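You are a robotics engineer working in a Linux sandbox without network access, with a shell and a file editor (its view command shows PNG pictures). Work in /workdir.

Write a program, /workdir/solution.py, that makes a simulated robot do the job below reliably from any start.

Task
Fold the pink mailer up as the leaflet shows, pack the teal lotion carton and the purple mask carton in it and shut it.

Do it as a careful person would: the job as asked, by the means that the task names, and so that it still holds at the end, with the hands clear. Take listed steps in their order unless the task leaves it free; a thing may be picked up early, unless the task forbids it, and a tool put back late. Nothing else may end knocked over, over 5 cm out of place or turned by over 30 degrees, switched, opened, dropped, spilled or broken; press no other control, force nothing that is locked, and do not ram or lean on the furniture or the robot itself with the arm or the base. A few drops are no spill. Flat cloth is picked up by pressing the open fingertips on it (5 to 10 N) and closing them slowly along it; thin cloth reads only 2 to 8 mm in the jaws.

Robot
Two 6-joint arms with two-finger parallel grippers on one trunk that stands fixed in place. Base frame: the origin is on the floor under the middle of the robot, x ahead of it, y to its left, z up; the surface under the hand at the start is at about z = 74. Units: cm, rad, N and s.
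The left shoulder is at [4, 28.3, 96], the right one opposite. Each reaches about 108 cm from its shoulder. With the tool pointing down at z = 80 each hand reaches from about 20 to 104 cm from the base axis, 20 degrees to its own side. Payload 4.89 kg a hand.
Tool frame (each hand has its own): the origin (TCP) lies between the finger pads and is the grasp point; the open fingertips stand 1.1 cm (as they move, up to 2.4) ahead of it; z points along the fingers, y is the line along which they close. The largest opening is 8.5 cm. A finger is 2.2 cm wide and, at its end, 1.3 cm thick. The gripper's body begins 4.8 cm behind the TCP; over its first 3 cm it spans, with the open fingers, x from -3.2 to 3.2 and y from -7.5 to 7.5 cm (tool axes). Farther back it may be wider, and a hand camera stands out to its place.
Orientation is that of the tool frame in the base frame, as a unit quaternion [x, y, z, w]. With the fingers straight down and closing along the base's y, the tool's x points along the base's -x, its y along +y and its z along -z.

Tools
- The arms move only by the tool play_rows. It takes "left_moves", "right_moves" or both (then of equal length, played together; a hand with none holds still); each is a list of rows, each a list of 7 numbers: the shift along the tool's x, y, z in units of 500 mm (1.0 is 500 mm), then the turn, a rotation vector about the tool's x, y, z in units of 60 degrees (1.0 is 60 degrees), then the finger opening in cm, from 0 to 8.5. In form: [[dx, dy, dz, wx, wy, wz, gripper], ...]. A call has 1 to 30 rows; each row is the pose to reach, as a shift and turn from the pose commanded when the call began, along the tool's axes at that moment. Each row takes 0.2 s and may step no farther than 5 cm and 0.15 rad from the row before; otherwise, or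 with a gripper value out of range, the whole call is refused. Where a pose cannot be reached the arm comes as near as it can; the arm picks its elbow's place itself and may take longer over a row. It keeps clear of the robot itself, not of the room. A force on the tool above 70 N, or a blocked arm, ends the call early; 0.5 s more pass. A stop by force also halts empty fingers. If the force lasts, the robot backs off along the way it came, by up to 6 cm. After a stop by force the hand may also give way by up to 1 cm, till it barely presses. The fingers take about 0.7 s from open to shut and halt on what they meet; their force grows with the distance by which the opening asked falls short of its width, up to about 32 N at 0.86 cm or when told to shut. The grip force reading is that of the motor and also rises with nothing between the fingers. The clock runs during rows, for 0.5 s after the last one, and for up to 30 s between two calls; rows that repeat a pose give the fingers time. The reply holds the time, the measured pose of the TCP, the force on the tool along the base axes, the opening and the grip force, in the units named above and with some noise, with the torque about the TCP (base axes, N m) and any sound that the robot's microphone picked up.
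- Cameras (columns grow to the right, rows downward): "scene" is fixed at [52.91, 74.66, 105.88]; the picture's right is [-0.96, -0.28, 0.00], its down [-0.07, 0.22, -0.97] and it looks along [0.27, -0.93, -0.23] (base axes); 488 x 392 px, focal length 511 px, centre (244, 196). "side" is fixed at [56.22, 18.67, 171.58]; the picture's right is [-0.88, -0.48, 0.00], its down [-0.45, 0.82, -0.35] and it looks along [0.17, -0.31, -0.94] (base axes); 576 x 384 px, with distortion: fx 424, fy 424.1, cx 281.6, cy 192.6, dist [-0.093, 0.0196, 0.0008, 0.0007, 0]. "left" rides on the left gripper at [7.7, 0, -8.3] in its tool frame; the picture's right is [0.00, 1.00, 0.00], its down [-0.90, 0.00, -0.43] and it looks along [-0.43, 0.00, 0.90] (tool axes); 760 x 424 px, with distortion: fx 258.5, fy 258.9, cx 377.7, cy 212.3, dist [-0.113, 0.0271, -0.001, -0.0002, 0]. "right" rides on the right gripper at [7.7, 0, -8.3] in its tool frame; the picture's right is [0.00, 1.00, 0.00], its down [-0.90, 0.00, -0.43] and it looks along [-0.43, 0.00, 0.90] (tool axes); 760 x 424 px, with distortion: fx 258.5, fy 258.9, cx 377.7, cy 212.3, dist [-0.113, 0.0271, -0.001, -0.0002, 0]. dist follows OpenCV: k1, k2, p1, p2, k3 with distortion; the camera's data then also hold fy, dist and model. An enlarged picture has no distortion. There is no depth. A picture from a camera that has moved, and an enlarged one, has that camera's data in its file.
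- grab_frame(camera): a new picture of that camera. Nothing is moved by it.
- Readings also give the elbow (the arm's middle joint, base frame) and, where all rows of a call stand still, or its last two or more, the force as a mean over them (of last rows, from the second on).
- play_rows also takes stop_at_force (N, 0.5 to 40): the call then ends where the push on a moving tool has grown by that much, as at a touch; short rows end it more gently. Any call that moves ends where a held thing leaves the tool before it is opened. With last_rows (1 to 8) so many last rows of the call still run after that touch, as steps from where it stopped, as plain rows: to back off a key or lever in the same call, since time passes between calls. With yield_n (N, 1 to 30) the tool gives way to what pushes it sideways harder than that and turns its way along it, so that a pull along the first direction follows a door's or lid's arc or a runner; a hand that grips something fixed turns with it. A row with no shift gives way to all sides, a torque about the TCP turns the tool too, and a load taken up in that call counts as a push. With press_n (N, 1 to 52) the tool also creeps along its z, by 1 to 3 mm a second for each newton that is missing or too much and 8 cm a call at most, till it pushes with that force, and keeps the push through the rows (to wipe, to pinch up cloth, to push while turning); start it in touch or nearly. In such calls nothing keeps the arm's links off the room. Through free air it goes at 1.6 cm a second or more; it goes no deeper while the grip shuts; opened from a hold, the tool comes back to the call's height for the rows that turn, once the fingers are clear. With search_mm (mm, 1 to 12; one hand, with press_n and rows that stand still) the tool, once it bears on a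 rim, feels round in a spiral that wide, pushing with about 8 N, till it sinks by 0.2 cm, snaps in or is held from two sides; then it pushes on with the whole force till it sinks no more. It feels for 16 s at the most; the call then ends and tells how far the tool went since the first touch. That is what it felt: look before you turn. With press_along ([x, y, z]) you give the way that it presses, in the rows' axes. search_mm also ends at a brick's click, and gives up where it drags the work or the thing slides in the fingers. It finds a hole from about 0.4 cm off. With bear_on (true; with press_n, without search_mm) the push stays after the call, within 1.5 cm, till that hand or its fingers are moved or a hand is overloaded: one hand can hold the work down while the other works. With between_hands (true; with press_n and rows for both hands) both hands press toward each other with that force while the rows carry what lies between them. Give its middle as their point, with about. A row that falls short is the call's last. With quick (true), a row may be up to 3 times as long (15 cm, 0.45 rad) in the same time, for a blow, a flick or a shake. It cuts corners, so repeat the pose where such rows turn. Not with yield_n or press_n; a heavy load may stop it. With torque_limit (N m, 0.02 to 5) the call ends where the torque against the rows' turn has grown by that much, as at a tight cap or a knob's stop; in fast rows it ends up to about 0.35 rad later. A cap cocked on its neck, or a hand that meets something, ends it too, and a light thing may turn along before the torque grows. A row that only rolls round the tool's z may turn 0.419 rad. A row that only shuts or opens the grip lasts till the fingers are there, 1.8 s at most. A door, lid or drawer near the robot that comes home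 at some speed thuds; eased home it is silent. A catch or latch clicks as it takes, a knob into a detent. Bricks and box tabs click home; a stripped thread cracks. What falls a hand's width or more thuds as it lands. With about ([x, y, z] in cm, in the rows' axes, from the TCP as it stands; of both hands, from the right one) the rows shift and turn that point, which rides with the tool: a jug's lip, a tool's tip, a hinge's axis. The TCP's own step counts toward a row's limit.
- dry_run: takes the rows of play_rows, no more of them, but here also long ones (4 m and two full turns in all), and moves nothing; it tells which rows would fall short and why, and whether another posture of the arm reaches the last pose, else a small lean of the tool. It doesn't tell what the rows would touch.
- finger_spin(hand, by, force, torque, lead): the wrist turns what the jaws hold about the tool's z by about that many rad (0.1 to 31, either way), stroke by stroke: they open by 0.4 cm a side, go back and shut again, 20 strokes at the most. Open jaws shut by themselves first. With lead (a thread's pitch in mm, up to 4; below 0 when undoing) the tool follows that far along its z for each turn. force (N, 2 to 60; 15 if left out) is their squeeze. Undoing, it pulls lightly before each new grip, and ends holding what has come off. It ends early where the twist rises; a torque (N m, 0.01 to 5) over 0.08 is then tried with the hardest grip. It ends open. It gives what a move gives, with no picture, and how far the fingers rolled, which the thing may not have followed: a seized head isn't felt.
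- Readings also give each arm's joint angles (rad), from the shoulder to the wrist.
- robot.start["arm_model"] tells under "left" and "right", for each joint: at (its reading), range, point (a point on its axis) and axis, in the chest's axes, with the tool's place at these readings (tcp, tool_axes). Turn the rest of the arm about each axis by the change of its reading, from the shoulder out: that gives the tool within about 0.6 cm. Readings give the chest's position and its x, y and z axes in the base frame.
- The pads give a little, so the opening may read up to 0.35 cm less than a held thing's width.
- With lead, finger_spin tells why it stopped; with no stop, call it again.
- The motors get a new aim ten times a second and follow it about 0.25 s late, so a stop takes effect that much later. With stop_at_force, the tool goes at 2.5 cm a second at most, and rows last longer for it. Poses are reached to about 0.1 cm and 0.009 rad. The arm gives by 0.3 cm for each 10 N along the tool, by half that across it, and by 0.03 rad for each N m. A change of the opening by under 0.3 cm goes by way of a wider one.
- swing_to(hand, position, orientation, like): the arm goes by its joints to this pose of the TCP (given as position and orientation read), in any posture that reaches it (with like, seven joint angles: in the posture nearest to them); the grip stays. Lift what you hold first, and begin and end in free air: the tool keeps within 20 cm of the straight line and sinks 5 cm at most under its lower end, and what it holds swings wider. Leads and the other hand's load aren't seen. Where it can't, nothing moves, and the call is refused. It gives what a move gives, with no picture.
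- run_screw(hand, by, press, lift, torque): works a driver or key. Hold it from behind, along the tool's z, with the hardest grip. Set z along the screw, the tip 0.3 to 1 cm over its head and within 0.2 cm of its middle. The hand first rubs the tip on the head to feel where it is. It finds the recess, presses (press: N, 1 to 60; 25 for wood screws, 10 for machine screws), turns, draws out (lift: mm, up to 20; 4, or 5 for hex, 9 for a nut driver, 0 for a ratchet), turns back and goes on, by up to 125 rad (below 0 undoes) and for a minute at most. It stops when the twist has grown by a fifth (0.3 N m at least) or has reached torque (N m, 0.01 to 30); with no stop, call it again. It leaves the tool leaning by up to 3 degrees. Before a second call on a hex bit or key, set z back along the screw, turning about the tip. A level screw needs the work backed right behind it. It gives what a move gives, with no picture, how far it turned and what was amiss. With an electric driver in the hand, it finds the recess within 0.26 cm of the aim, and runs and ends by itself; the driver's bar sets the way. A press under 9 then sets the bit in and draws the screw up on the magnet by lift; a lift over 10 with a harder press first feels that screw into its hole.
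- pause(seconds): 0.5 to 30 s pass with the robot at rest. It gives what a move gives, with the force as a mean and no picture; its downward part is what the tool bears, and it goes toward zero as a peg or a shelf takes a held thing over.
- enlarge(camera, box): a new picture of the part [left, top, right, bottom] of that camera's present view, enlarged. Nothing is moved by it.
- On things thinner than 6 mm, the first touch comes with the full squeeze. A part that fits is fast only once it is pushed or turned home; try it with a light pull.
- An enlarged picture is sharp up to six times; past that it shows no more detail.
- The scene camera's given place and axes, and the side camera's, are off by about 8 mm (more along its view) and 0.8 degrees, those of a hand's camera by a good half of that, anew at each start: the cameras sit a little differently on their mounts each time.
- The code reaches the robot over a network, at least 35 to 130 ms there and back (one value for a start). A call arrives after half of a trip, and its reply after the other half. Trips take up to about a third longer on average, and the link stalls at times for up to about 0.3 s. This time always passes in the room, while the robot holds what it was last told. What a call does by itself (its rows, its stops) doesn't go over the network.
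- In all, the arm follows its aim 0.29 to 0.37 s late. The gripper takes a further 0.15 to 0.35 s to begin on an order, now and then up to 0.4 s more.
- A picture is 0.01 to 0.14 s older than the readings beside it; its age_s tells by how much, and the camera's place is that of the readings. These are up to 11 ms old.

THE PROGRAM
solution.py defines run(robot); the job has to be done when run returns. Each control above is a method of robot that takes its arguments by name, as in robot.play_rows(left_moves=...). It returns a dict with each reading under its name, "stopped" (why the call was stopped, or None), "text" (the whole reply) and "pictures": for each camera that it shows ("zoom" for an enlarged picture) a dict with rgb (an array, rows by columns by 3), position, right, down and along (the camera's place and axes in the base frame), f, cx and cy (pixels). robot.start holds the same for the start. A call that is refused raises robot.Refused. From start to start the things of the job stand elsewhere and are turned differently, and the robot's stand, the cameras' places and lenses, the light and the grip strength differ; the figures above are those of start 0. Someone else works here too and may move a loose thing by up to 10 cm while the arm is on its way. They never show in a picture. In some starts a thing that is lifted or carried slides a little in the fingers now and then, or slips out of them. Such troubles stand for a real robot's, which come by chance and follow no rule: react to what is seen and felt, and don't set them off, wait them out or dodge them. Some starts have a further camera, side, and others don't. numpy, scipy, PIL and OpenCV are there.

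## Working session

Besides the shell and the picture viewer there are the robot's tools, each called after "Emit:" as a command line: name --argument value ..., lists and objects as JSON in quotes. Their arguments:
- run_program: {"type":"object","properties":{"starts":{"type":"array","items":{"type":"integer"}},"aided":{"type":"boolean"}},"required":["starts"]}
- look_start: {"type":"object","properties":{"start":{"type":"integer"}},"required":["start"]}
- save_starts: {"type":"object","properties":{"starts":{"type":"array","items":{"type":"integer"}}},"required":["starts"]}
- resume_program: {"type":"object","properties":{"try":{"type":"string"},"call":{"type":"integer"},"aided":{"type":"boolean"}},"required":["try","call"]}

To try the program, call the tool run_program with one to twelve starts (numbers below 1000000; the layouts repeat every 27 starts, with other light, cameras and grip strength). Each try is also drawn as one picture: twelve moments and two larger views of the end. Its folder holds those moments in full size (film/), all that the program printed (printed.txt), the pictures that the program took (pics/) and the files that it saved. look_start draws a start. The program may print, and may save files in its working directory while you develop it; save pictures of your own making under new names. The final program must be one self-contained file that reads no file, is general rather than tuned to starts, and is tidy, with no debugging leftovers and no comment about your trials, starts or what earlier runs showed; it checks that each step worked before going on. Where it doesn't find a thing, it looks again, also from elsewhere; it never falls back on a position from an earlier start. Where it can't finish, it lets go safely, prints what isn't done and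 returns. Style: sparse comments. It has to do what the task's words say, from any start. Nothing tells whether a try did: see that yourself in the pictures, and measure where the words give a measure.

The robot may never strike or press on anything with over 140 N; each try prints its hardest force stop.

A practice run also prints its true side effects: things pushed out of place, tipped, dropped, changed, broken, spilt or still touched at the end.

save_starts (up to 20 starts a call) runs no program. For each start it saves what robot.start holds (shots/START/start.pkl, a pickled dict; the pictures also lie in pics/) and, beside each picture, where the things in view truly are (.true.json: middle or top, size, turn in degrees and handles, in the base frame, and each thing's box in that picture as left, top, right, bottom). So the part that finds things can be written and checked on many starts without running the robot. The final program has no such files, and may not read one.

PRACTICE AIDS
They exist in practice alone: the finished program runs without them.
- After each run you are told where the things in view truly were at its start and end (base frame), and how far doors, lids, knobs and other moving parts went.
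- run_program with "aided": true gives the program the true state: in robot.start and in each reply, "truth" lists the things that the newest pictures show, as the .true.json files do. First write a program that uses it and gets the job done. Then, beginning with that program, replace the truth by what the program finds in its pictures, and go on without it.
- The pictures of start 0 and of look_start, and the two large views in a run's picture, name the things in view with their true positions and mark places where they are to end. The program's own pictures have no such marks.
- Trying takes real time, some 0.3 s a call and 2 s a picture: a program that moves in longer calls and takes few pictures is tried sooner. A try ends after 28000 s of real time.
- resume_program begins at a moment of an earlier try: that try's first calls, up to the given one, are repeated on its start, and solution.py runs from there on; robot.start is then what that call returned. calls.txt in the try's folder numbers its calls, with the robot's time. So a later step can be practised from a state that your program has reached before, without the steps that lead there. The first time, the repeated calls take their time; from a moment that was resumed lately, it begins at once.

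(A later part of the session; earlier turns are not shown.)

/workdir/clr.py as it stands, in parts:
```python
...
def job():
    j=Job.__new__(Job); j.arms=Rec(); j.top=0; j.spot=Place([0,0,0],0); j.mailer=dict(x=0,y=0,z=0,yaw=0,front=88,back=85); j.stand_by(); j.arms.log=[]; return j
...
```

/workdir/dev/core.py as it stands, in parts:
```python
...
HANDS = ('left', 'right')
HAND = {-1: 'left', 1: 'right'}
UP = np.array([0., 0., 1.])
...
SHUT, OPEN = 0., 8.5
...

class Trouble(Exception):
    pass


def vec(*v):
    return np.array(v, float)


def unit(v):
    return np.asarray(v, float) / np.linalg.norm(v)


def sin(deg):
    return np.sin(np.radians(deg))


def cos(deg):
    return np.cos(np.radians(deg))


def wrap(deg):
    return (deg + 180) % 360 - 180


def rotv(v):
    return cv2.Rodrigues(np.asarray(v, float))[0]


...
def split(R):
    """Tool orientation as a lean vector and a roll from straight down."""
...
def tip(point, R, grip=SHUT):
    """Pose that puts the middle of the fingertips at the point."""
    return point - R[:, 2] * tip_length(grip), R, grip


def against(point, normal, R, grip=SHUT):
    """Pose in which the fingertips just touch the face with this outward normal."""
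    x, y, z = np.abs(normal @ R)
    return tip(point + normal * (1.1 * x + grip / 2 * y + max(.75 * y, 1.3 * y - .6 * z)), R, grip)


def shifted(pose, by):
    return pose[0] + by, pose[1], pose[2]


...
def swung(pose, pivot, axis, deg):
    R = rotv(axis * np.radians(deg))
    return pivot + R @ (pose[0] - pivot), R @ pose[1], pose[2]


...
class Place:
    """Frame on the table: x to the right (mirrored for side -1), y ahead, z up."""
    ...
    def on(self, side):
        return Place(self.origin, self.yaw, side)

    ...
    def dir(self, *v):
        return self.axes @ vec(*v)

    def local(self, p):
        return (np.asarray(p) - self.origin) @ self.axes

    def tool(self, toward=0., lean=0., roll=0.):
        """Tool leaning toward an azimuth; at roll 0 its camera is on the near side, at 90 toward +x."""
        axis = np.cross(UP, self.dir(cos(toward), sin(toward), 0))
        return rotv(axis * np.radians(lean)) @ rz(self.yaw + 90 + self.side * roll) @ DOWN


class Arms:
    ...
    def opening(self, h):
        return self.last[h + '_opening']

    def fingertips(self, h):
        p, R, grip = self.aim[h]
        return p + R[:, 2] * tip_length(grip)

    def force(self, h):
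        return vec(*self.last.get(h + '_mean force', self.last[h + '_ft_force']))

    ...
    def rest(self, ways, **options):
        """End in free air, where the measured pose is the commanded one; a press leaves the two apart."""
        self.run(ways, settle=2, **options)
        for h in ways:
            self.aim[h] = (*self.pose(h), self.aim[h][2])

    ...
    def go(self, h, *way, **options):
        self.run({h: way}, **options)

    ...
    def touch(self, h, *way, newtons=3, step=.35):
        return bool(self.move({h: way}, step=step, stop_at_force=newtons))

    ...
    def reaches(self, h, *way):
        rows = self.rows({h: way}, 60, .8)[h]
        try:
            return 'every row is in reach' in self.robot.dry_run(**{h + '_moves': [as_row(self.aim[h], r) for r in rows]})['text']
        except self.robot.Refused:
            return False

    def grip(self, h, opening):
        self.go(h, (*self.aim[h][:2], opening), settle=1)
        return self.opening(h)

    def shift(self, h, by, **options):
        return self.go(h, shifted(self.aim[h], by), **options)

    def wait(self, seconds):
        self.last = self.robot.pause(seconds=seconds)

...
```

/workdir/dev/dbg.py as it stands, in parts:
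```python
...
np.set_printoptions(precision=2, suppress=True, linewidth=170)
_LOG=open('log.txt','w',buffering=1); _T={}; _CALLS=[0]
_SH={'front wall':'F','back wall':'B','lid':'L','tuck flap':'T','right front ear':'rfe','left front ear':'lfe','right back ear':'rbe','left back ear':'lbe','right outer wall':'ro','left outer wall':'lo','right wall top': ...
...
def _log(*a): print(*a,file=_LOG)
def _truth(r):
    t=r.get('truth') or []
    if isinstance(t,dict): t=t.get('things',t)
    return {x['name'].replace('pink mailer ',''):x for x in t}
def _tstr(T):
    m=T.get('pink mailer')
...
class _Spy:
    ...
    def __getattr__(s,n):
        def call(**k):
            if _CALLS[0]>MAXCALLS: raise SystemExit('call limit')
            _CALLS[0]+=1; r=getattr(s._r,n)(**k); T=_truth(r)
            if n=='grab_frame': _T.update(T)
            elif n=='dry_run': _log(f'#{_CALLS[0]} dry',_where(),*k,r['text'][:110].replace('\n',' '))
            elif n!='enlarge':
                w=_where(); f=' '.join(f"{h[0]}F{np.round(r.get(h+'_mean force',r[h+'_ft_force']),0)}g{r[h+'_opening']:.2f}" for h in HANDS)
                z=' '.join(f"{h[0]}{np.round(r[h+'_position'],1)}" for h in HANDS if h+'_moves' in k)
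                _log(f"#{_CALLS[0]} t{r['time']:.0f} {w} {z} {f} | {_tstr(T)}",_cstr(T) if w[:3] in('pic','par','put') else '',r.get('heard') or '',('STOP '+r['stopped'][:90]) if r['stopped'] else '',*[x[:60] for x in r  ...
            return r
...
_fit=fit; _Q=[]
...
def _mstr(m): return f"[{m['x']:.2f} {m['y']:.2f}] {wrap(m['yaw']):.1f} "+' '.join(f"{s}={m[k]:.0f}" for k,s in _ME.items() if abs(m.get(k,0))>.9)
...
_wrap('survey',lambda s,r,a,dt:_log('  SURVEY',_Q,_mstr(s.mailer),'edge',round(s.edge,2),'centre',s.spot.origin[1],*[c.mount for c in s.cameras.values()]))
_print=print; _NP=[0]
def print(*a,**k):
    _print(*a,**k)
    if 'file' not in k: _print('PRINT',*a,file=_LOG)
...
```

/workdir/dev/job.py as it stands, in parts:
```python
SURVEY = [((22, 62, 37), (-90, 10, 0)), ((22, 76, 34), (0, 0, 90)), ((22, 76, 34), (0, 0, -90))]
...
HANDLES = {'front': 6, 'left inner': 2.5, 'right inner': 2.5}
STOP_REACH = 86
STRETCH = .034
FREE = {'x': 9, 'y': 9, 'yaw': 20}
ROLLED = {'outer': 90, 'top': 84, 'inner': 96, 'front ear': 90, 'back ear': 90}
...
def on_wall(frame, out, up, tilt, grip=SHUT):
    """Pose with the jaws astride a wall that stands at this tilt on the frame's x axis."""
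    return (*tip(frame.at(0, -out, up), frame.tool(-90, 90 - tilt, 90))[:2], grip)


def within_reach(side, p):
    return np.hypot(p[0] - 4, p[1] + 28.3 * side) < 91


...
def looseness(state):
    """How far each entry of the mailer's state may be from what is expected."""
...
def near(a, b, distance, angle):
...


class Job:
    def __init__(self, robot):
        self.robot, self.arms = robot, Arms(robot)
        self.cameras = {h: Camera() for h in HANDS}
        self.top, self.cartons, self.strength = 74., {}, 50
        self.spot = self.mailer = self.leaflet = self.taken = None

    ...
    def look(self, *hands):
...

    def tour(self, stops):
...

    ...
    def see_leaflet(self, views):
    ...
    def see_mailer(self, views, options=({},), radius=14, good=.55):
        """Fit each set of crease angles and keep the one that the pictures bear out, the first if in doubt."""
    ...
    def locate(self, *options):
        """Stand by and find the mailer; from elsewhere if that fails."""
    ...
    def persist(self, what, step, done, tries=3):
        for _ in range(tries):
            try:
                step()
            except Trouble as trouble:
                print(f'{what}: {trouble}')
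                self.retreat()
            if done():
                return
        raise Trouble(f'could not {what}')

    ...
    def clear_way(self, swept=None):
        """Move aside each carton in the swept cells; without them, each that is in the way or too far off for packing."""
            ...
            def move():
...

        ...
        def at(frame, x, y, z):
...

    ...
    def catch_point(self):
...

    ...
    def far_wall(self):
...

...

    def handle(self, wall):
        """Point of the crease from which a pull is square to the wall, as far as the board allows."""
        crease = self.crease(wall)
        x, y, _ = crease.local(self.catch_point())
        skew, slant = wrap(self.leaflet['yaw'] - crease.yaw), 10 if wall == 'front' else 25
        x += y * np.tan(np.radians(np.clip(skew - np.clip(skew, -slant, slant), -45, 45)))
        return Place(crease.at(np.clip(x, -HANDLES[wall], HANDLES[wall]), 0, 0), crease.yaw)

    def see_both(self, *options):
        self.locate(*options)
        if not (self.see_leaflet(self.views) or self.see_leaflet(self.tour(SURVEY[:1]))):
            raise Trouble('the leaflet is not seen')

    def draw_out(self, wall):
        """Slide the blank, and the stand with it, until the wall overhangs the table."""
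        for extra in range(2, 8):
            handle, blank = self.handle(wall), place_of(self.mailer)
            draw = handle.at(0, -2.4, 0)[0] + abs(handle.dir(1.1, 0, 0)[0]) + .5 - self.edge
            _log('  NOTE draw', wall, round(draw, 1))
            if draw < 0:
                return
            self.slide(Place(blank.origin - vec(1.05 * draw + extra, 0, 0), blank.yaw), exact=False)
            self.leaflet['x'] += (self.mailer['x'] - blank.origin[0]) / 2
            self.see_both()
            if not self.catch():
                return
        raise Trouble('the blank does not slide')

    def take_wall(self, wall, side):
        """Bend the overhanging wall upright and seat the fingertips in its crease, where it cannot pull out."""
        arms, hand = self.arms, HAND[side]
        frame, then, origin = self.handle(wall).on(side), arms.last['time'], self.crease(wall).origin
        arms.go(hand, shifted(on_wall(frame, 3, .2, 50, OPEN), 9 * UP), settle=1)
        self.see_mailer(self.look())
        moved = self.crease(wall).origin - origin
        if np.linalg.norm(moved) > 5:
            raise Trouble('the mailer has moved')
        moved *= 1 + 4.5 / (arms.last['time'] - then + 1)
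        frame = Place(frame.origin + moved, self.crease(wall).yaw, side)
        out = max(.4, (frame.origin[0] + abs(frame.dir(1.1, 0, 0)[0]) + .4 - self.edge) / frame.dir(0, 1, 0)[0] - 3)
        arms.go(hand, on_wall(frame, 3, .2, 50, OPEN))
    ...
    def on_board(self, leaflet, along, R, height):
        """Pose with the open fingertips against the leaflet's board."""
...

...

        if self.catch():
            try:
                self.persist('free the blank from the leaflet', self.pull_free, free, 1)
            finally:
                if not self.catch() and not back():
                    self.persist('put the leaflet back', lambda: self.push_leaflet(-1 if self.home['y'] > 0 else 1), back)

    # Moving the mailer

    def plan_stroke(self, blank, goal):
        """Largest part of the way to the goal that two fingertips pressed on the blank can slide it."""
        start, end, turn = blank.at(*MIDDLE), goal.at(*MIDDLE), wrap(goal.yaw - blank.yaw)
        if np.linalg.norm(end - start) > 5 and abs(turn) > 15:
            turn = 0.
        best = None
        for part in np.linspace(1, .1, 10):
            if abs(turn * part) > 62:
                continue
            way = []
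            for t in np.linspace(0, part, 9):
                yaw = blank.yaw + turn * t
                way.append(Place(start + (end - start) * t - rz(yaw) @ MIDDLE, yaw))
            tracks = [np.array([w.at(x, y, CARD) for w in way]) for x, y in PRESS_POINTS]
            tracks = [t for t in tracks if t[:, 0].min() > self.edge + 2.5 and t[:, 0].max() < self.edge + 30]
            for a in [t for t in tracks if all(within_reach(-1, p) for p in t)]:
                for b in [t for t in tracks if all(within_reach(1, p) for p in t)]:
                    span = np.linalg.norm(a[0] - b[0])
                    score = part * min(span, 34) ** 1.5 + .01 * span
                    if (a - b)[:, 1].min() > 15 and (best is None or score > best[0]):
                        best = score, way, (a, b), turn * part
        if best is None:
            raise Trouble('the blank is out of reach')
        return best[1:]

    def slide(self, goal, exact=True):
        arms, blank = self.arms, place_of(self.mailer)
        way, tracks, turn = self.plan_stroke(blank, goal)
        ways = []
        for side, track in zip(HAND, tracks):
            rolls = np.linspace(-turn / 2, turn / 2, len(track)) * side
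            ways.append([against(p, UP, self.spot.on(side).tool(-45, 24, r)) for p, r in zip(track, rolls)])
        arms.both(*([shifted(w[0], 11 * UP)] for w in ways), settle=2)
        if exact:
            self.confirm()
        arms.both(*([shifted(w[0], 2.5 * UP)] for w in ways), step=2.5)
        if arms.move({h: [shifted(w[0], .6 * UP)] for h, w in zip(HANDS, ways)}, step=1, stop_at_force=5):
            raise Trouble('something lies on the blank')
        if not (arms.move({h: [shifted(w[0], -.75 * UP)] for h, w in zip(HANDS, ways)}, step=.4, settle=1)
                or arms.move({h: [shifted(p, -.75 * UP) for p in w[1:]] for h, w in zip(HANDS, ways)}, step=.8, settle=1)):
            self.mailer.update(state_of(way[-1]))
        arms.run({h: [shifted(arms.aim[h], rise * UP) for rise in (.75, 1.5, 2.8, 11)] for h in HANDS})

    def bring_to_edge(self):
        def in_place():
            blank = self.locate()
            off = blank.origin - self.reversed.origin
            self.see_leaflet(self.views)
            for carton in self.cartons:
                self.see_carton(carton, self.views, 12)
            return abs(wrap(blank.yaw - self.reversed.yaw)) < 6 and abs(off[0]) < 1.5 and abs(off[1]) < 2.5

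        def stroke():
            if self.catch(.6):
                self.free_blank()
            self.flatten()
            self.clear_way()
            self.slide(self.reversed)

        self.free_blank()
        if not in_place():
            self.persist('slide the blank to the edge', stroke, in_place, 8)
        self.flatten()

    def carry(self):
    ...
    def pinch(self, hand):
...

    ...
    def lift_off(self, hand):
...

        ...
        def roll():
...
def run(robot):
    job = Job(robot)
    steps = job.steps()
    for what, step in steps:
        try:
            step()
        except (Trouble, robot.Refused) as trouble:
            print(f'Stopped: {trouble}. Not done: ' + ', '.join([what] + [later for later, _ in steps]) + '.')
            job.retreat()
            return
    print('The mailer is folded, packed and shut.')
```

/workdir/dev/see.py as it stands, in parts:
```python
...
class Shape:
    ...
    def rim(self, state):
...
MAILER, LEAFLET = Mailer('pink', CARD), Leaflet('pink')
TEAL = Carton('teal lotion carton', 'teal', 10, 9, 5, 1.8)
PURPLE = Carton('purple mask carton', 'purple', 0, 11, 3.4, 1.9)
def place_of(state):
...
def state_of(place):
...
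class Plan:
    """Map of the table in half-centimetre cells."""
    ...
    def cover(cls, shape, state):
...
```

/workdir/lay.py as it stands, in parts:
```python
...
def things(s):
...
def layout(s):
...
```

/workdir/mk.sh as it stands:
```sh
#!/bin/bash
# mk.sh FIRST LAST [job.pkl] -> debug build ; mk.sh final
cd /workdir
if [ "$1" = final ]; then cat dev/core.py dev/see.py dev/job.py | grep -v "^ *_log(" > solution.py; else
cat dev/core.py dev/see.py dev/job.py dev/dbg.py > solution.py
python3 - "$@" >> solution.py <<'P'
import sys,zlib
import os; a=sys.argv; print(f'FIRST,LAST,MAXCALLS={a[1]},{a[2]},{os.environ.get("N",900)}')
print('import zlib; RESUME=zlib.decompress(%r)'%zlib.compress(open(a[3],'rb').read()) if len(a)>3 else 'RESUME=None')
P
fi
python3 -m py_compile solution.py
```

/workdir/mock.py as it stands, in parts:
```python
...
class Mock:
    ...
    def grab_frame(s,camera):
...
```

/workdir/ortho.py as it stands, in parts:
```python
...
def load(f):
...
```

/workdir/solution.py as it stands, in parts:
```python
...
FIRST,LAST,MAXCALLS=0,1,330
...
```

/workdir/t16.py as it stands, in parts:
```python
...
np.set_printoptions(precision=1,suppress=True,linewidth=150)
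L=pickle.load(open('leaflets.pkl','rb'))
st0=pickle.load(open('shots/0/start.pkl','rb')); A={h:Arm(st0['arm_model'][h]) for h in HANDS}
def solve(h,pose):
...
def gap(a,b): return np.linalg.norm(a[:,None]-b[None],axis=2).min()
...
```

View /workdir/m.png

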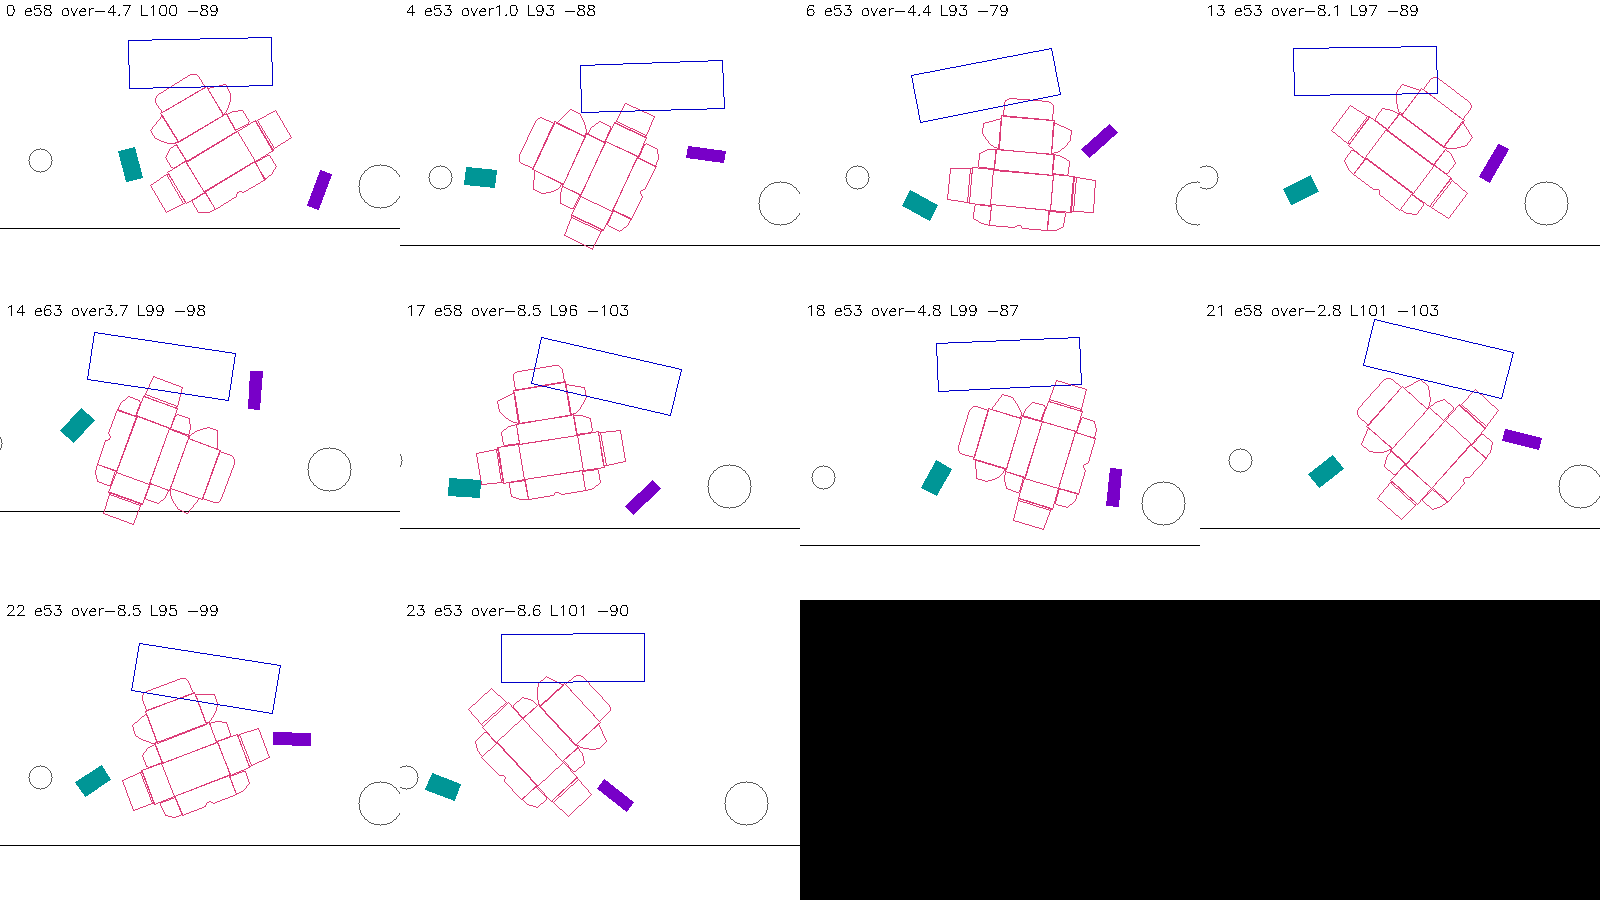

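```bash
cd /workdir && cp dev/job.py dev/job_v60.py && python3 - <<'P'
s=open('dev/job.py').read()
a=s.index("    def handle(self, wall):"); b=s.index("    # Moving the mailer")
new='''    def handle(self, wall):
        """Point of the crease from which the pull is nearly square to the wall."""
        crease = self.crease(wall)
        x, y, _ = crease.local(self.catch_point())
        x += y * np.tan(np.radians(.3 * wrap(self.leaflet['yaw'] - crease.yaw)))
        return Place(crease.at(np.clip(x, -HANDLES[wall], HANDLES[wall]), 0, 0), crease.yaw)

    def see_both(self):
        bent = [{wall: angle} for wall in HANDLES if self.mailer.get(wall) for angle in (55, 18)]
        self.locate(*bent)
        if not (self.see_leaflet(self.views) or self.see_leaflet(self.tour(SURVEY[:1]))):
            raise Trouble('the leaflet is not seen')

    def shortfall(self, wall):
        handle = self.handle(wall)
        return handle.at(0, -2.4, 0)[0] + abs(handle.dir(1.1, 0, 0)[0]) + .5 - self.edge

    def draw_out(self, wall):
        """Slide the blank, and the stand with it, until the wall overhangs the table."""
        x, y = Plan.local(place_of(self.leaflet))
        both = Plan.cover(MAILER, self.mailer) | (np.abs(x) < LEAFLET.width / 2) & (y > 0) & (y < LEAFLET.depth)
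        self.clear_way(np.any([np.roll(both, -cells, 1) for cells in range(0, 2 * int(max(self.shortfall(wall), 0)) + 8, 2)], axis=0))
        for extra in range(3, 9):
            _log('  NOTE draw', wall, self.catch() and round(self.shortfall(wall), 1))
            if not self.catch() or self.shortfall(wall) < 0:
                return
            blank = place_of(self.mailer)
            self.slide(Place(blank.origin - vec(1.1 * self.shortfall(wall) + extra, 0, 0), blank.yaw), caught=True)
            self.leaflet['x'] += (self.mailer['x'] - blank.origin[0]) / 2
            self.see_both()
        raise Trouble('the blank does not slide')

    def take_wall(self, wall, side):
        """Bend the overhanging wall upright and seat the fingertips in its crease, where it cannot pull out."""
        arms, hand = self.arms, HAND[side]
        frame, then, origin = self.handle(wall).on(side), arms.last['time'], self.crease(wall).origin
        arms.go(hand, shifted(on_wall(frame, 3, .2, 50, OPEN), 9 * UP), settle=1)
        self.see_mailer(self.look())
        moved = self.crease(wall).origin - origin
        if np.linalg.norm(moved) > 5:
            raise Trouble('the mailer has moved')
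        moved *= 1 + 4.5 / (arms.last['time'] - then + 1)
        frame = Place(frame.origin + moved, self.crease(wall).yaw, side)
        out = max(.4, (frame.origin[0] + abs(frame.dir(1.1, 0, 0)[0]) + .4 - self.edge) / frame.dir(0, 1, 0)[0] - 3)
        self.mailer[wall] = 100
        arms.go(hand, on_wall(frame, 3, .2, 50, OPEN))
        arms.go(hand, on_wall(frame, out, .2, 50, OPEN), on_wall(frame, .6, 1.5, 50, 7.5), on_wall(frame, 1.4, 2, 50), step=.7, settle=2)
        arms.grip(hand, SHUT)
        seat = Place(np.maximum(frame.origin, [self.edge + 2.5, -99, 0]), frame.yaw, side)
        arms.go(hand, on_wall(frame, 0, 3.4, 90), on_wall(seat, 0, 3.4, 90), step=1, turn=.1)
        self.pinch(hand)
        arms.go(hand, on_wall(seat, 0, 3.4, 90, .9), on_wall(seat, 0, 3.4, 90, .9), on_wall(seat, 0, -.15, 90, .9), step=.5, settle=2)
        self.seat(seat)
        self.move_both(seat.origin - self.handle(wall).origin)

    def retake_wall(self, frame):
        """Take the raised wall anew, from above or from elsewhere along its crease."""
        arms, hand, wide = self.arms, HAND[frame.side], on_wall(frame, .7, .6, 85, 8)
        across, _, height = frame.local(arms.fingertips(hand))
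        arms.go(hand, shifted(wide, frame.dir(across, 0, 0) if height < 3 else 8 * UP), settle=3)
        arms.go(hand, wide, on_wall(frame, 0, .2, 90), step=1.5, settle=1)
        self.seat(frame)

    def seat(self, frame):
        self.pinch(HAND[frame.side])
        self.arms.go(HAND[frame.side], on_wall(frame, 0, -.1 if frame.origin[0] > self.edge + 1 else .3, 100), turn=.1)
        self.grasp = frame

    def move_both(self, by):
        for state in (self.mailer, self.leaflet):
            state.update(x=state['x'] + by[0], y=state['y'] + by[1])

    def draw_by(self, distance):
        """Move the held blank, and the stand with it, toward the robot."""
        frame = Place(self.grasp.origin - vec(distance, 0, 0), self.grasp.yaw, self.grasp.side)
        self.arms.go(HAND[frame.side], on_wall(self.grasp, 0, .4, 100), on_wall(frame, 0, .4, 100), step=1.2)
        self.seat(frame)

    def watch(self, along):
        """Look at blank and stand while one hand holds the wall."""
        arms, side = self.arms, -self.grasp.side
        board = place_of(self.leaflet).on(side)
        beside = 10 + max(board.local(self.grasp.origin)[0], side * along)
        for back in (13, 22):
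            arms.rest({HAND[side]: [tip(board.at(beside + back - 13, -back, 5 + back), board.tool(-45, 25), OPEN)]})
            views = self.look(HAND[side])
            if self.see_mailer(views, good=.4) and self.see_leaflet(views):
                return
        raise Trouble('the blank and the stand are not both seen')

    def reach_board(self, poses):
        """Pose of the free hand on the board, astride the catch; draws the work nearer if it is out of reach."""
        side, along = -self.grasp.side, np.clip(self.catch()[0], -15.5, 15.5)
        for nearer in range(0, 15, 2):
            for lean, twist, height in poses:
                pose = shifted(on_board(self.leaflet, along, height, lean, twist * side, OPEN), vec(-nearer, 0, 0))
                if self.arms.reaches(HAND[side], pose, shifted(pose, vec(5, 0, 0))):
                    if nearer:
                        self.draw_by(nearer)
                        self.move_both(vec(-nearer, 0, 0))
                    return pose
        raise Trouble('the leaflet is out of reach')

    def strain(self, rise, seconds):
        """Push the board away from the held wall, which is raised by this angle; gives how fast the card creeps out."""
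        arms, holder, hand = self.arms, HAND[self.grasp.side], HAND[-self.grasp.side]
        pose = self.reach_board(BOARD_POSES[:1] if rise else BOARD_POSES)
        catch, ahead, level = self.catch_point(), place_of(self.leaflet).dir(0, 1, 0), arms.aim[holder]
        way = unit((catch - self.grasp.origin) * [1, 1, 0])
        axis = np.cross(UP, way)
        arc = [swung(swung(level, self.grasp.origin, axis, -a / 2), catch, axis, a) for a in np.linspace(0, rise, 4)]
        arms.go(hand, shifted(pose, 4 * UP - 3 * ahead), shifted(pose, -1.5 * ahead))
        if rise:
            arms.go(holder, *arc, step=2, turn=.08)
        arms.touch(hand, shifted(pose, 1.5 * ahead), newtons=5, step=.5)

        def span():
            return (arms.pose(hand)[0] - arms.pose(holder)[0]) @ way

        start, first, until, step, steady = arms.aim[hand], span(), arms.last['time'] + seconds, .5, []
        while arms.last['time'] < until and span() - first < 3.4:
            before = span()
            stopped = arms.move({hand: [shifted(arms.aim[hand], step * way)]}, step=.15, settle=4 if abs(step) > .08 else 20)
            lack = self.strength * cos(rise) + arms.force(hand) @ way
            _log(f"  PULL t{arms.last['time'] - until + seconds:.0f} {span() - first:.2f} P{-arms.force(hand) @ way:.0f},{arms.force(hand) @ axis:.0f},{arms.force(hand)[2]:.0f} g{arms.opening(holder):.2f} M{arms.last[hand + '_moment'][2]:.1f} A{arms.force(holder)[2]:.0f}", stopped or '')
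            if stopped or arms.opening(holder) > .75:
                self.strength = max(self.strength - 4, 26)
            if stopped or not .1 < arms.opening(holder) < 1.2:
                break
            if abs(lack) < 5:
                steady.append((arms.last['time'], span() + .012 * lack))
            step = np.clip(.03 * lack + .5 * (span() - before), -.4, .6)
        gone = span() - first
        arms.go(hand, shifted(arms.aim[hand], -1.8 * way), step=.6)
        arms.go(hand, shifted(arms.aim[hand], 4 * UP - 3 * ahead))
        if rise:
            arms.go(holder, *arc[::-1], step=2, turn=.08)
        self.leaflet.update(state_of(Place(place_of(self.leaflet).origin + max(gone - .6, 0) * way, self.leaflet['yaw'])))
        return np.polyfit(*np.transpose(steady[2:]), 1)[0] if len(steady) > 5 else 1

    def pull_free(self):
        """One hand holds the blank by the wall opposite the catch while the other pushes the stand off it."""
        arms, wall = self.arms, next((wall for wall in HANDLES if self.mailer.get(wall)), self.far_wall())
        raised = self.mailer.get(wall, 0) > 35
        if not raised:
            self.draw_out(wall)
        if not self.catch():
            return
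        along, rise, seconds, depths = self.catch()[0], 0, 40, []
        side = 1 if .8 * place_of(self.leaflet).at(along, -14, 0)[1] > self.handle(wall).origin[1] else -1
        if raised:
            self.retake_wall(self.handle(wall).on(side))
            self.mailer[wall] = 100
        else:
            self.take_wall(wall, side)
        while True:
            self.watch(along)
            _log('  NOTE held', HAND[side], 't', round(arms.last['time']), self.grasp.origin[:2].round(), self.crease(wall).local(self.grasp.origin)[:2].round(1), 'skew', round(wrap(self.leaflet['yaw'] - self.crease(wall).yaw)), self.catch() and self.crease(wall).local(self.catch_point())[:2].round(1), 'rise', rise, 'str', self.strength)
            if not self.catch() or len(depths) > 6 and self.catch()[1] > depths[-6] - .4:
                break
            along, depth = self.catch()
            depths.append(depth)
            if not near(self.handle(wall), self.grasp, 1.5, 6) or arms.opening(HAND[side]) > .6:
                self.retake_wall(self.handle(wall).on(side))
                seconds = 40
                _log('  NOTE regrip')
            if self.strain(rise, seconds) < .003:
                rise = min(rise + 15, 45)
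            seconds = min(seconds + 30, 120)
        if self.grasp.origin[0] < self.edge + 1:
            self.draw_by(-min(self.edge + 2.5 - self.grasp.origin[0], 30 if self.catch() else self.room()))
        arms.grip(HAND[side], 8)
        arms.shift(HAND[side], 12 * UP)

    def room(self):
        """How far the blank can go toward the stand."""
        x, y, _ = place_of(self.leaflet).local(MAILER.rim(self.mailer)).T
        return max(-y[np.abs(x) < LEAFLET.width / 2 + 3].max(initial=-30) - 1.5, 0)

    def push_leaflet(self):
        ahead = place_of(self.leaflet).dir(0, 1, 0)
        now, goal = ([on_board(state, 13 * side, 4.5, 45) for side in HAND] for state in (self.leaflet, self.home))
        self.arms.both(*([shifted(pose, 8 * UP - 5 * ahead), shifted(pose, -2 * ahead)] for pose in now))
        self.arms.move({h: [a, shifted(b, -.5 * ahead)] for h, a, b in zip(HANDS, now, goal)}, step=1, stop_at_force=20)
        self.leaflet = {**self.home, 'x': (self.home['x'] + self.leaflet['x']) / 2}
        self.arms.both(*([shifted(self.arms.aim[h], by) for by in (-3 * ahead, 8 * UP - 8 * ahead)] for h in HANDS))

    def flatten(self, wall):
        """One fingertip pins the blank while the other rocks down on the wall that served as a handle."""
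        frame = self.crease(wall).on(-1 if self.crease(wall).origin[1] > 0 else 1)
        arms, hand, flat = self.arms, HAND[frame.side], tip(frame.at(0, .8, -.35), frame.tool(0, 0, 90), 7.5)
        way = [swung(flat, frame.at(0, 5.2, 0), np.cross(frame.dir(0, -1, 0), UP), a) for a in (36, 24, 12, 0)]
        arms.go(hand, shifted(way[0], 10 * UP), shifted(way[0], 2 * UP))
        arms.go(hand, *way, step=.6, turn=.08)
        arms.wait(8)
        self.lift_off(hand)

    def free_blank(self):
        def free():
            self.see_both()
            return not self.catch()

        def back():
            self.see_both()
            return near(place_of(self.leaflet), place_of(self.home), 3.2, 12) or self.leaflet['x'] > self.home['x'] - 1

        if not self.catch():
            return
        try:
            self.persist('free the blank from the leaflet', self.pull_free, free)
        finally:
            if not back():
                self.persist('put the leaflet back', self.push_leaflet, back)
        for wall in HANDLES:
            if self.mailer.get(wall, 0) > 30:
                self.persist('flatten the blank', lambda: self.flatten(wall), lambda: free() and self.mailer[wall] < 30)

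'''
s=s[:a]+new+s[b:]
s=s.replace("""STOP_REACH = 86
STRETCH = .034
""","""BOARD_POSES = [(6, 22, 3), (38, 0, 3), (52, 0, 4.5)]
""")
s=s.replace('''def within_reach(side, p):''','''def on_board(leaflet, along, height, lean, twist=0., grip=SHUT):
    """Pose with the fingertips against the leaflet's board."""
    board, slope = place_of(leaflet), LEAFLET.slope
    normal = board.dir(0, -sin(slope), cos(slope))
    point = board.at(along, height * cos(slope), .4 + height * sin(slope))
    return against(point, normal, rotv(normal * np.radians(-twist)) @ board.tool(-90, lean), grip)


def within_reach(side, p):''')
s=s.replace("self.top, self.cartons, self.strength = 74., {}, 50","self.top, self.cartons, self.strength = 74., {}, 46")
s=s.replace("self.spot = self.mailer = self.leaflet = self.taken = None","self.spot = self.mailer = self.leaflet = self.taken = self.grasp = None")
s=s.replace("raise Trouble(f'could not {what}')","raise Defeat(f'could not {what}')")
s=s.replace("except (Trouble, robot.Refused) as trouble:","except (Trouble, Defeat, robot.Refused) as trouble:")
s=s.replace("def plan_stroke(self, blank, goal):","def plan_stroke(self, blank, goal, haste=1):")
s=s.replace("score = part * min(span, 34) ** 1.5 + .01 * span","score = part ** haste * min(span, 34) ** 1.5 + .01 * span")
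s=s.replace("t[:, 0].max() < self.edge + 30]","t[:, 0].max() < max(self.edge + 30, 86)]")
s=s.replace("def slide(self, goal, exact=True):","def slide(self, goal, caught=False):").replace("way, tracks, turn = self.plan_stroke(blank, goal)\n","way, tracks, turn = self.plan_stroke(blank, goal, 3 if caught else 1)\n").replace("        if exact:\n","        if not caught:\n")
s=s.replace("""                self.free_blank()
            self.flatten()
            self.clear_way()""","""                self.free_blank()
            self.clear_way()""").replace("""stroke, in_place, 8)
        self.flatten()
""","""stroke, in_place, 8)
""")
open('dev/job.py','w').write(s)
c=open('dev/core.py').read()
c=c.replace('''class Trouble(Exception):
    pass
''','''class Trouble(Exception):
    """A step went wrong and may be tried again."""


class Defeat(Exception):
    """A step has run out of tries."""
''')
open('dev/core.py','w').write(c)
P
grep -n "lean, twist, height" dev/job.py; cat t17.py | head -40
```

```text
467:            for lean, twist, height in poses:
__name__='x'; exec(open('t16.py').read())
HANDLES={'front':7,'flap':5.5,'left inner':3.2,'right inner':3.2}
def fork(frame,beta,gamma):
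    up,n,ex=frame.dir(0,cos(61),sin(61)),frame.dir(0,-sin(61),cos(61)),frame.dir(1,0,0)
    back=cos(beta)*(cos(gamma)*up+sin(gamma)*ex)+sin(beta)*n
    x=cos(beta)*n-sin(beta)*(cos(gamma)*up+sin(gamma)*ex)
    return np.column_stack([x,np.cross(-back,x),-back])
for s in (0,4,6,13,14,17,18,22,23):
  for square in (1,0):
    T=things(s); m=T['pink mailer']; m=dict(x=m['centre'][0],y=m['centre'][1],z=74,yaw=m['yaw']); e,o=layout(s); lf=dict(L[s])
    blank,board=place_of(m),place_of(lf)
    x,y,_=board.local(MAILER.rim(m)).T; u=(np.abs(x)<21)&(y>-.3); along=(x[u].min()+x[u].max())/2
    catch=blank.local(board.at(along,0,0))[:2]
    name=min(HANDLES,key=lambda n:unit(catch-PANELS[n][1])@PANELS[n][2]+.5*blank.dir(*PANELS[n][2],0)[0])
    _,point,(x,y),_=PANELS[name]
    if square and name!='front': continue
    far=blank.local(board.at(along,-28,0))[:2] if square else catch
    point=point+vec(y,-x)*np.clip((far-point)@vec(y,-x),-HANDLES[name],HANDLES[name])
    c=Place(blank.at(*point,.12),blank.yaw+np.degrees(np.arctan2(x,-y)))
    d=c.origin[0]-e-2; m['x']-=d; lf['x']-=d
    c=Place(c.origin-[d,0,0],c.yaw); board=place_of(lf); catch=board.at(along,0,0); way=unit((catch-c.origin)*[1,1,0])
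    print(s,name,'drag %.1f'%d,c.origin[:2],'along %.0f'%along,catch[:2],'crease %.0f board %.0f'%tuple(np.degrees(np.arcsin(way@q.dir(1,0,0))) for q in (c,board)),end=' ')
    for side in (-1,1):
        f=c.on(side); out=[]
        a=solve(HAND[side],tip(f.at(0,0,.2),f.tool(-90,-8,90)))
        for beta,gamma in ((35,0),(35,20),(35,35),(48,25)):
            R=fork(board.on(-side),beta,gamma)
            b=solve(HAND[-side],tip(catch+[1,0,3],R,8.5)); out.append('%.0f%s'%(gap(a[2],b[2]),'!' if b[0]>.1 or b[1][2]<.2 else ''))
        print('|',HAND[side][0],*out,end=' ')
    print()
```

```bash
cd /workdir && grep -n "def solve" -A12 chk.py | head -30; grep -n "def gap" -A8 t16.py; cat > t18.py <<'P'
__name__='x'; exec(open('clr.py').read())
from lay import things,layout
import pickle; L=pickle.load(open('leaflets.pkl','rb'))
_s=open('t16.py').read(); exec(_s[_s.index('def gap'):].split('\nfor ')[0].split('\nif ')[0])
for s in (0,4,6,13,14,17,18,22,23):
    T=things(s); m=T['pink mailer']; j=job(); j.top=74; j.edge=layout(s)[0]
    j.mailer=dict(x=m['centre'][0],y=m['centre'][1],z=74,yaw=m['yaw']); j.leaflet=dict(L[s]); j.home=dict(L[s]); j.leaflet['z']=j.home['z']=74
    wall=j.far_wall(); along=j.catch()[0]; sf=j.shortfall(wall)
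    try: way,tr,_=j.plan_stroke(place_of(j.mailer),Place(place_of(j.mailer).origin-vec(1.1*sf+3,0,0),j.mailer['yaw']),3); got=way[0].origin[0]-way[-1].origin[0]; pts=[place_of(j.mailer).local(t[0])[:2].round(0).tolist() for t in tr]
    except Trouble: got=pts=None
    j.move_both(vec(j.edge+2.5-j.handle(wall).origin[0],0,0)); h=j.handle(wall)
    side=1 if .8*place_of(j.leaflet).at(along,-14,0)[1]>h.origin[1] else -1
    w=unit((j.catch_point()-h.origin)*[1,1,0])
    print(s,wall,'short %.1f got'%sf,got and round(got,1),pts,'anchor',HAND[side],h.origin[:2],'catch',j.catch_point()[:2],'slant wall %.0f board %.0f'%tuple(np.degrees(np.arcsin(w@q.dir(1,0,0))) for q in (h,place_of(j.leaflet))),end=' | ')
    a=solve(HAND[side],on_wall(h.on(side),0,0,100))
    for lean,tw,ht in BOARD_POSES:
        p=on_board(j.leaflet,np.clip(along,-15.5,15.5),ht,lean,-tw*side,OPEN); b=solve(HAND[-side],p); c=solve(HAND[-side],shifted(p,vec(5,0,0)))
        print('%.0f%s'%(gap(a[2],b[2]),'!' if c[0]>.1 else ''),end=' ')
    print('| home',*['%.1f'%solve(HAND[k],on_board(j.home,13*k,4.5,45))[0] for k in HAND])
P
python3 t18.py
```

```text
67:def solve(h,pose,q=None):
68-    a=ARM[h]; q=a.at if q is None else q; p0,R0,_,_=a.fk(q); rv=Rot.from_matrix(R0.T@pose[1]).as_rotvec()
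69-    for t in (.25,.5,.75,1): q,e=a.ik(p0+(pose[0]-p0)*t,R0@rotv(rv*t),q,25)
70-    return q,e
71-def spheres(h,q):
72-    p,R,P,A=ARM[h].fk(q); w=p-24.2*R[:,2]; o=[]
73-    def cap(a,b,r):
74-        for x in np.linspace(a,b,int(np.linalg.norm(a-b)/2)+2): o.append([*x,r])
75-    cap(p-20*R[:,2],p-26.5*R[:,2],4.2); cap(w,P[4],4.2); d=unit(P[4]-w); cap(P[4],P[4]+2*d,4.2)
76-    e=unit(P[3]-P[4]); cap(P[4],P[3]+2*e,4.2); cap(P[3],P[2],4.5)
77-    return np.array(o)
78-def between(pl,pr,ql,qr):
79-    d1=min(sdf(gpts(*pl),*pr)[:2],sdf(gpts(*pr),*pl)[:2]); a,b=spheres('left',ql),spheres('right',qr)
14:def gap(a,b): return np.linalg.norm(a[:,None]-b[None],axis=2).min()
15-def anchor(m,lf):
16-    blank,board=place_of(m),place_of(lf)
17-    x,y,_=board.local(MAILER.rim(m)).T; u=(np.abs(x)<21)&(y>-.5); along=np.average(x[u],weights=y[u]+.6)
18-    catch,options=board.at(along,0,0),[]
19-    for name,half in (('front',6.5),('flap',5),('left inner',3),('right inner',3)):
20-        _,point,way,_=PANELS[name]
21-        for al in np.linspace(-half,half,5):
22-            p,out=blank.at(point[0]+al*way[1],point[1]-al*way[0],CARD/2),blank.dir(*way,0)
0 front short 15.0 got 19.5 [[-6.0, 8.0], [19.0, 0.0]] anchor right [ 60.5 -10. ] catch [86.2  0.4] slant wall 9 board -21 | Traceback (most recent call last):
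  File "/workdir/t18.py", line 18, in <module>
    print('%.0f%s'%(gap(a[2],b[2]),'!' if c[0]>.1 else ''),end=' ')
                        ~^^^
IndexError: tuple index out of range
```

```bash
cd /workdir && sed -n 1,14p t16.py | cut -c1-220; python3 - <<'P'
s=open('t18.py').read()
s=s.replace("_s=open('t16.py').read(); exec(_s[_s.index('def gap'):].split('\\nfor ')[0].split('\\nif ')[0])","_s=open('t16.py').read(); exec(_s[_s.index('def solve'):_s.index('def anchor')])")
open('t18.py','w').write(s)
P
python3 t18.py
```

```text
exec(open('vt.py').read())
import pickle,itertools
exec(open('dev/kin.py').read())
np.set_printoptions(precision=1,suppress=True,linewidth=150)
L=pickle.load(open('leaflets.pkl','rb'))
st0=pickle.load(open('shots/0/start.pkl','rb')); A={h:Arm(st0['arm_model'][h]) for h in HANDS}
def solve(h,pose):
    a_=A[h]; q=a_.at; p0,R0=a_.fk(q)[:2]; a,b=split(R0),split(pose[1])
    for t in np.linspace(.1,1,10): q,e=a_.ik(p0+(pose[0]+8*UP*(t<1)-p0)*t,join(a+(b-a)*t),q,25)
    p,R,P,ax=a_.fk(q); top=p-24.2*R[:,2]; sg=1 if h=='left' else -1
    n=ax[2]*sg
    pts=[p-4*R[:,2],top,P[4],P[3],P[2],P[1]+13*n]
    return e,q,np.vstack([np.linspace(u,v,12) for u,v in zip(pts,pts[1:])]+[np.linspace(p-10*R[:,2],p-10*R[:,2]+8*R[:,0],4)])
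def gap(a,b): return np.linalg.norm(a[:,None]-b[None],axis=2).min()
0 front short 15.0 got 19.5 [[-6.0, 8.0], [19.0, 0.0]] anchor right [ 60.5 -10. ] catch [86.2  0.4] slant wall 9 board -21 | Traceback (most recent call last):
  File "/workdir/t18.py", line 15, in <module>
    a=solve(HAND[side],on_wall(h.on(side),0,0,100))
  File "<string>", line 2, in solve
NameError: name 'A' is not defined
```

```bash
cd /workdir && sed -i 's/^_s=open/A=ARM; _s=open/' t18.py && python3 t18.py
```

```text
0 front short 15.0 got 19.5 [[-6.0, 8.0], [19.0, 0.0]] anchor right [ 60.5 -10. ] catch [86.2  0.4] slant wall 9 board -21 | 18 11 9 | home 0.0 0.0
4 left inner short 4.0 got 7.4 [[0.0, 24.0], [-6.0, -9.0]] anchor left [55.5  1.6] catch [89.9 -9.1] slant wall -8 board 19 | 25 15 15 | home 0.0 0.0
6 front short 9.6 got 12.2 [[-19.0, 0.0], [19.0, -0.0]] anchor left [55.5 -4.8] catch [86.  -4.9] slant wall -5 board 11 | 18 8 7 | home 0.0 0.0
13 front short 21.7 got 24.2 [[-12.0, -0.0], [6.0, 8.0]] anchor left [55.5  5.7] catch [77.6 -5. ] slant wall -11 board 26 | 16 9 9 | home 0.0 0.0
14 right inner short 1.3 got 4.4 [[6.0, -8.0], [-0.0, 24.0]] anchor left [65.5 20. ] catch [98.4 10.2] slant wall -4 board 8 | 21! 14! 15! | home 0.0 0.0
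17 front short 14.6 got 19.1 [[-6.0, 8.0], [18.0, -0.0]] anchor right [60.5 11. ] catch [84.9 12. ] slant wall 7 board -15 | 13 5 5 | home 0.0 0.0
18 left inner short 10.0 got 14.0 [[-5.0, 18.0], [6.0, -8.0]] anchor left [ 55.5 -11.3] catch [ 91.2 -18.4] slant wall -6 board 14 | 24 13 12 | home 0.0 0.0
22 front short 16.2 got 20.8 [[-6.0, 8.0], [18.0, 0.0]] anchor right [55.5 -0.2] catch [81.2  5.3] slant wall 9 board -21 | 17 9 8 | home 0.0 0.0
23 front short 24.8 got 21.2 [[-6.0, -9.0], [6.0, 8.0]] anchor left [55.5 25.5] catch [78.6 10.5] slant wall -14 board 33 | 19 13 13 | home 0.0 0.0
```

```bash
cd /workdir && python3 - <<'P'
s=open('dev/job.py').read()
s=s.replace("self.reach_board(BOARD_POSES[:1] if rise else BOARD_POSES)","self.reach_board(BOARD_POSES[:1] if rise or self.mailer.get('front') else BOARD_POSES)")
s=s.replace("shifted(pose, vec(5, 0, 0))):","shifted(pose, vec(4.2, 0, 0))):")
s=s.replace("        gone = span() - first\n","        gone = span() - first\n        _log(_snap(self, holder))\n")
open('dev/job.py','w').write(s)
d=open('dev/dbg.py').read()
d=d.replace("if _CALLS[0]>MAXCALLS: raise SystemExit('call limit')","if _CALLS[0]>MAXCALLS or _NOW[0]>MAXTIME: raise SystemExit('call limit')")
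d=d.replace("_CALLS[0]+=1; r=getattr(s._r,n)(**k); T=_truth(r)","_CALLS[0]+=1; r=getattr(s._r,n)(**k); T=_truth(r); _NOW[0]=r.get('time',_NOW[0])")
d=d.replace("_T={}; _CALLS=[0]","_T={}; _CALLS=[0]; _NOW=[0]")
d=d.replace("_print=print;","""def _snap(job,h):
    job.robot.grab_frame(camera='scene'); v=job.look(h); st,q=_fit(MAILER,v,job.mailer,looseness(job.mailer))
    return f'  SNAP #{_CALLS[0]} q{q:.2f} {_mstr(st)} TRUE {_tstr(_T)}'
_print=print;""")
open('dev/dbg.py','w').write(d)
m=open('mk.sh').read()
m=m.replace("""print(f'FIRST,LAST,MAXCALLS={a[1]},{a[2]},{os.environ.get("N",900)}')""","""print(f'FIRST,LAST,MAXCALLS,MAXTIME={a[1]},{a[2]},{os.environ.get("N",900)},{os.environ.get("T",9999)}')""")
open('mk.sh','w').write(m)
P
N=600 T=700 ./mk.sh 0 2 && python3 -m pyflakes solution.py 2>/dev/null | head; cat mock.py | head -30
```

```text
"""Kinematic stand-in for the robot: catches Python errors and over-long rows, lists the parking plans."""
import sys,pickle,glob
exec(open('/workdir/vt.py').read()); exec(open('/workdir/dev/job.py').read())
class Mock:
    class Refused(Exception): pass
    def __init__(s,n):
        s.start=pickle.load(open(f'/workdir/shots/{n}/start.pkl','rb')); s.r={k:v for k,v in s.start.items() if k not in('pictures',)}; s.r['stopped']=None; s.t=0
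        s.p={h:(vec(*s.r[h+'_position']),Rot.from_quat(s.r[h+'_orientation']).as_matrix()) for h in HANDS}
        s.files=sorted(glob.glob(f'/workdir/runs/031_start{n}/pics/*.png'))[-6:]; s.k=0
    def play_rows(s,**k):
        for h in HANDS:
            if h+'_moves' not in k: continue
            p0,R0=p,R=s.p[h]; assert 1<=len(k[h+'_moves'])<=30
            for row in k[h+'_moves']:
                q,Q=p0+R0@vec(*row[:3])*50,R0@rotv(vec(*row[3:6])*np.pi/3)
                assert np.linalg.norm(q-p)<5 and np.linalg.norm(turn_between(R,Q))<.15; p,R=q,Q
                assert abs(split(R)[2])<2.5,np.degrees(split(R))
            s.p[h]=p,R; g=row[6]
            s.r.update({h+'_position':list(p),h+'_orientation':list(Rot.from_matrix(R).as_quat()),h+'_opening':{0:.3,4:5,2.4:3.4}.get(round(g,2),g)})
        s.t+=.6+.2*len(k.get('left_moves') or k['right_moves']); return dict(s.r)
    def pause(s,seconds): s.t+=seconds; return dict(s.r)
    def dry_run(s,**k): return {'text':'every row is in reach'}
    def grab_frame(s,camera):
        s.k+=1; return {'pictures':{camera:pic(s.files[(s.k-1)%6])}}
if __name__=='__main__':
    sv=Job.survey
    def survey(j):
        sv(j); print('edge',j.edge,j.spot.origin)
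        Job.see_mailer=lambda j,v,o=({},),r=0: j.mailer.update(o[0]) or True
        Job.see_carton=lambda *a: True; Job.look=lambda j,*h:[None]; Job.is_inside=lambda *a:True
```

```bash
cd /workdir && cat > t19.py <<'P'
__name__='x'; exec(open('mock.py').read())
L=pickle.load(open('leaflets.pkl','rb'))
_log=lambda *a:None; _snap=lambda *a:''
class M(Mock):
    def play_rows(s,**k):
        r=super().play_rows(**k); r['time']=s.t; return r
for s in (0,14,18):
    T=things(s); m=T['pink mailer']; r=M(s); j=Job(r); j.edge=layout(s)[0]
    j.mailer=dict(x=m['centre'][0],y=m['centre'][1],z=74,yaw=m['yaw']); j.leaflet=dict(L[s],z=74); j.home=dict(j.leaflet)
    j.spot=Place([j.edge+7.6,0,74],-90); j.reversed=Place([72.5,0,74],90); j.clutter=Plan.x<0
    j.cartons={c:dict(x=T[c.name]['centre'][0],y=T[c.name]['centre'][1],z=74,yaw=T[c.name]['yaw']) for c in (TEAL,PURPLE)}
    Job.see_mailer=lambda j,v,o=({},),radius=0,good=0: j.mailer.update(o[-1] if j.mailer.get('_f') else o[0]) or True
    Job.see_carton=lambda *a: True; Job.look=lambda j,*h:[None]; Job.see_leaflet=lambda *a:True
    fl=Job.flatten
    j.flatten=lambda w:(fl(j,w),j.mailer.update(_f=1))
    j.free_blank(); print(s,r.t,j.mailer,j.leaflet)
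P
python3 t19.py
```

```text
0 57.60000000000001 {'x': 58.17583739248792, 'y': -6.1, 'z': 74.0, 'yaw': np.float64(-59.0)} {'x': np.float64(97.30706208463084), 'y': -0.30805117944395133, 'z': 74, 'yaw': -88.92422132796655}
14 89.20000000000003 {'x': np.float64(80.4720241268762), 'y': np.float64(16.7), 'z': 74.0, 'yaw': np.float64(160.0), 'right inner': 18, '_f': 1} {'x': 103.25111010062491, 'y': 11.511880395982601, 'z': 74.0, 'yaw': -98.3314632145099}
18 40.8 {'x': 65.73272054797576, 'y': -14.8, 'z': 74.0, 'yaw': np.float64(-17.0)} {'x': np.float64(97.67262957431092), 'y': -2.974547938059586, 'z': 74, 'yaw': -87.36661410362368}
```

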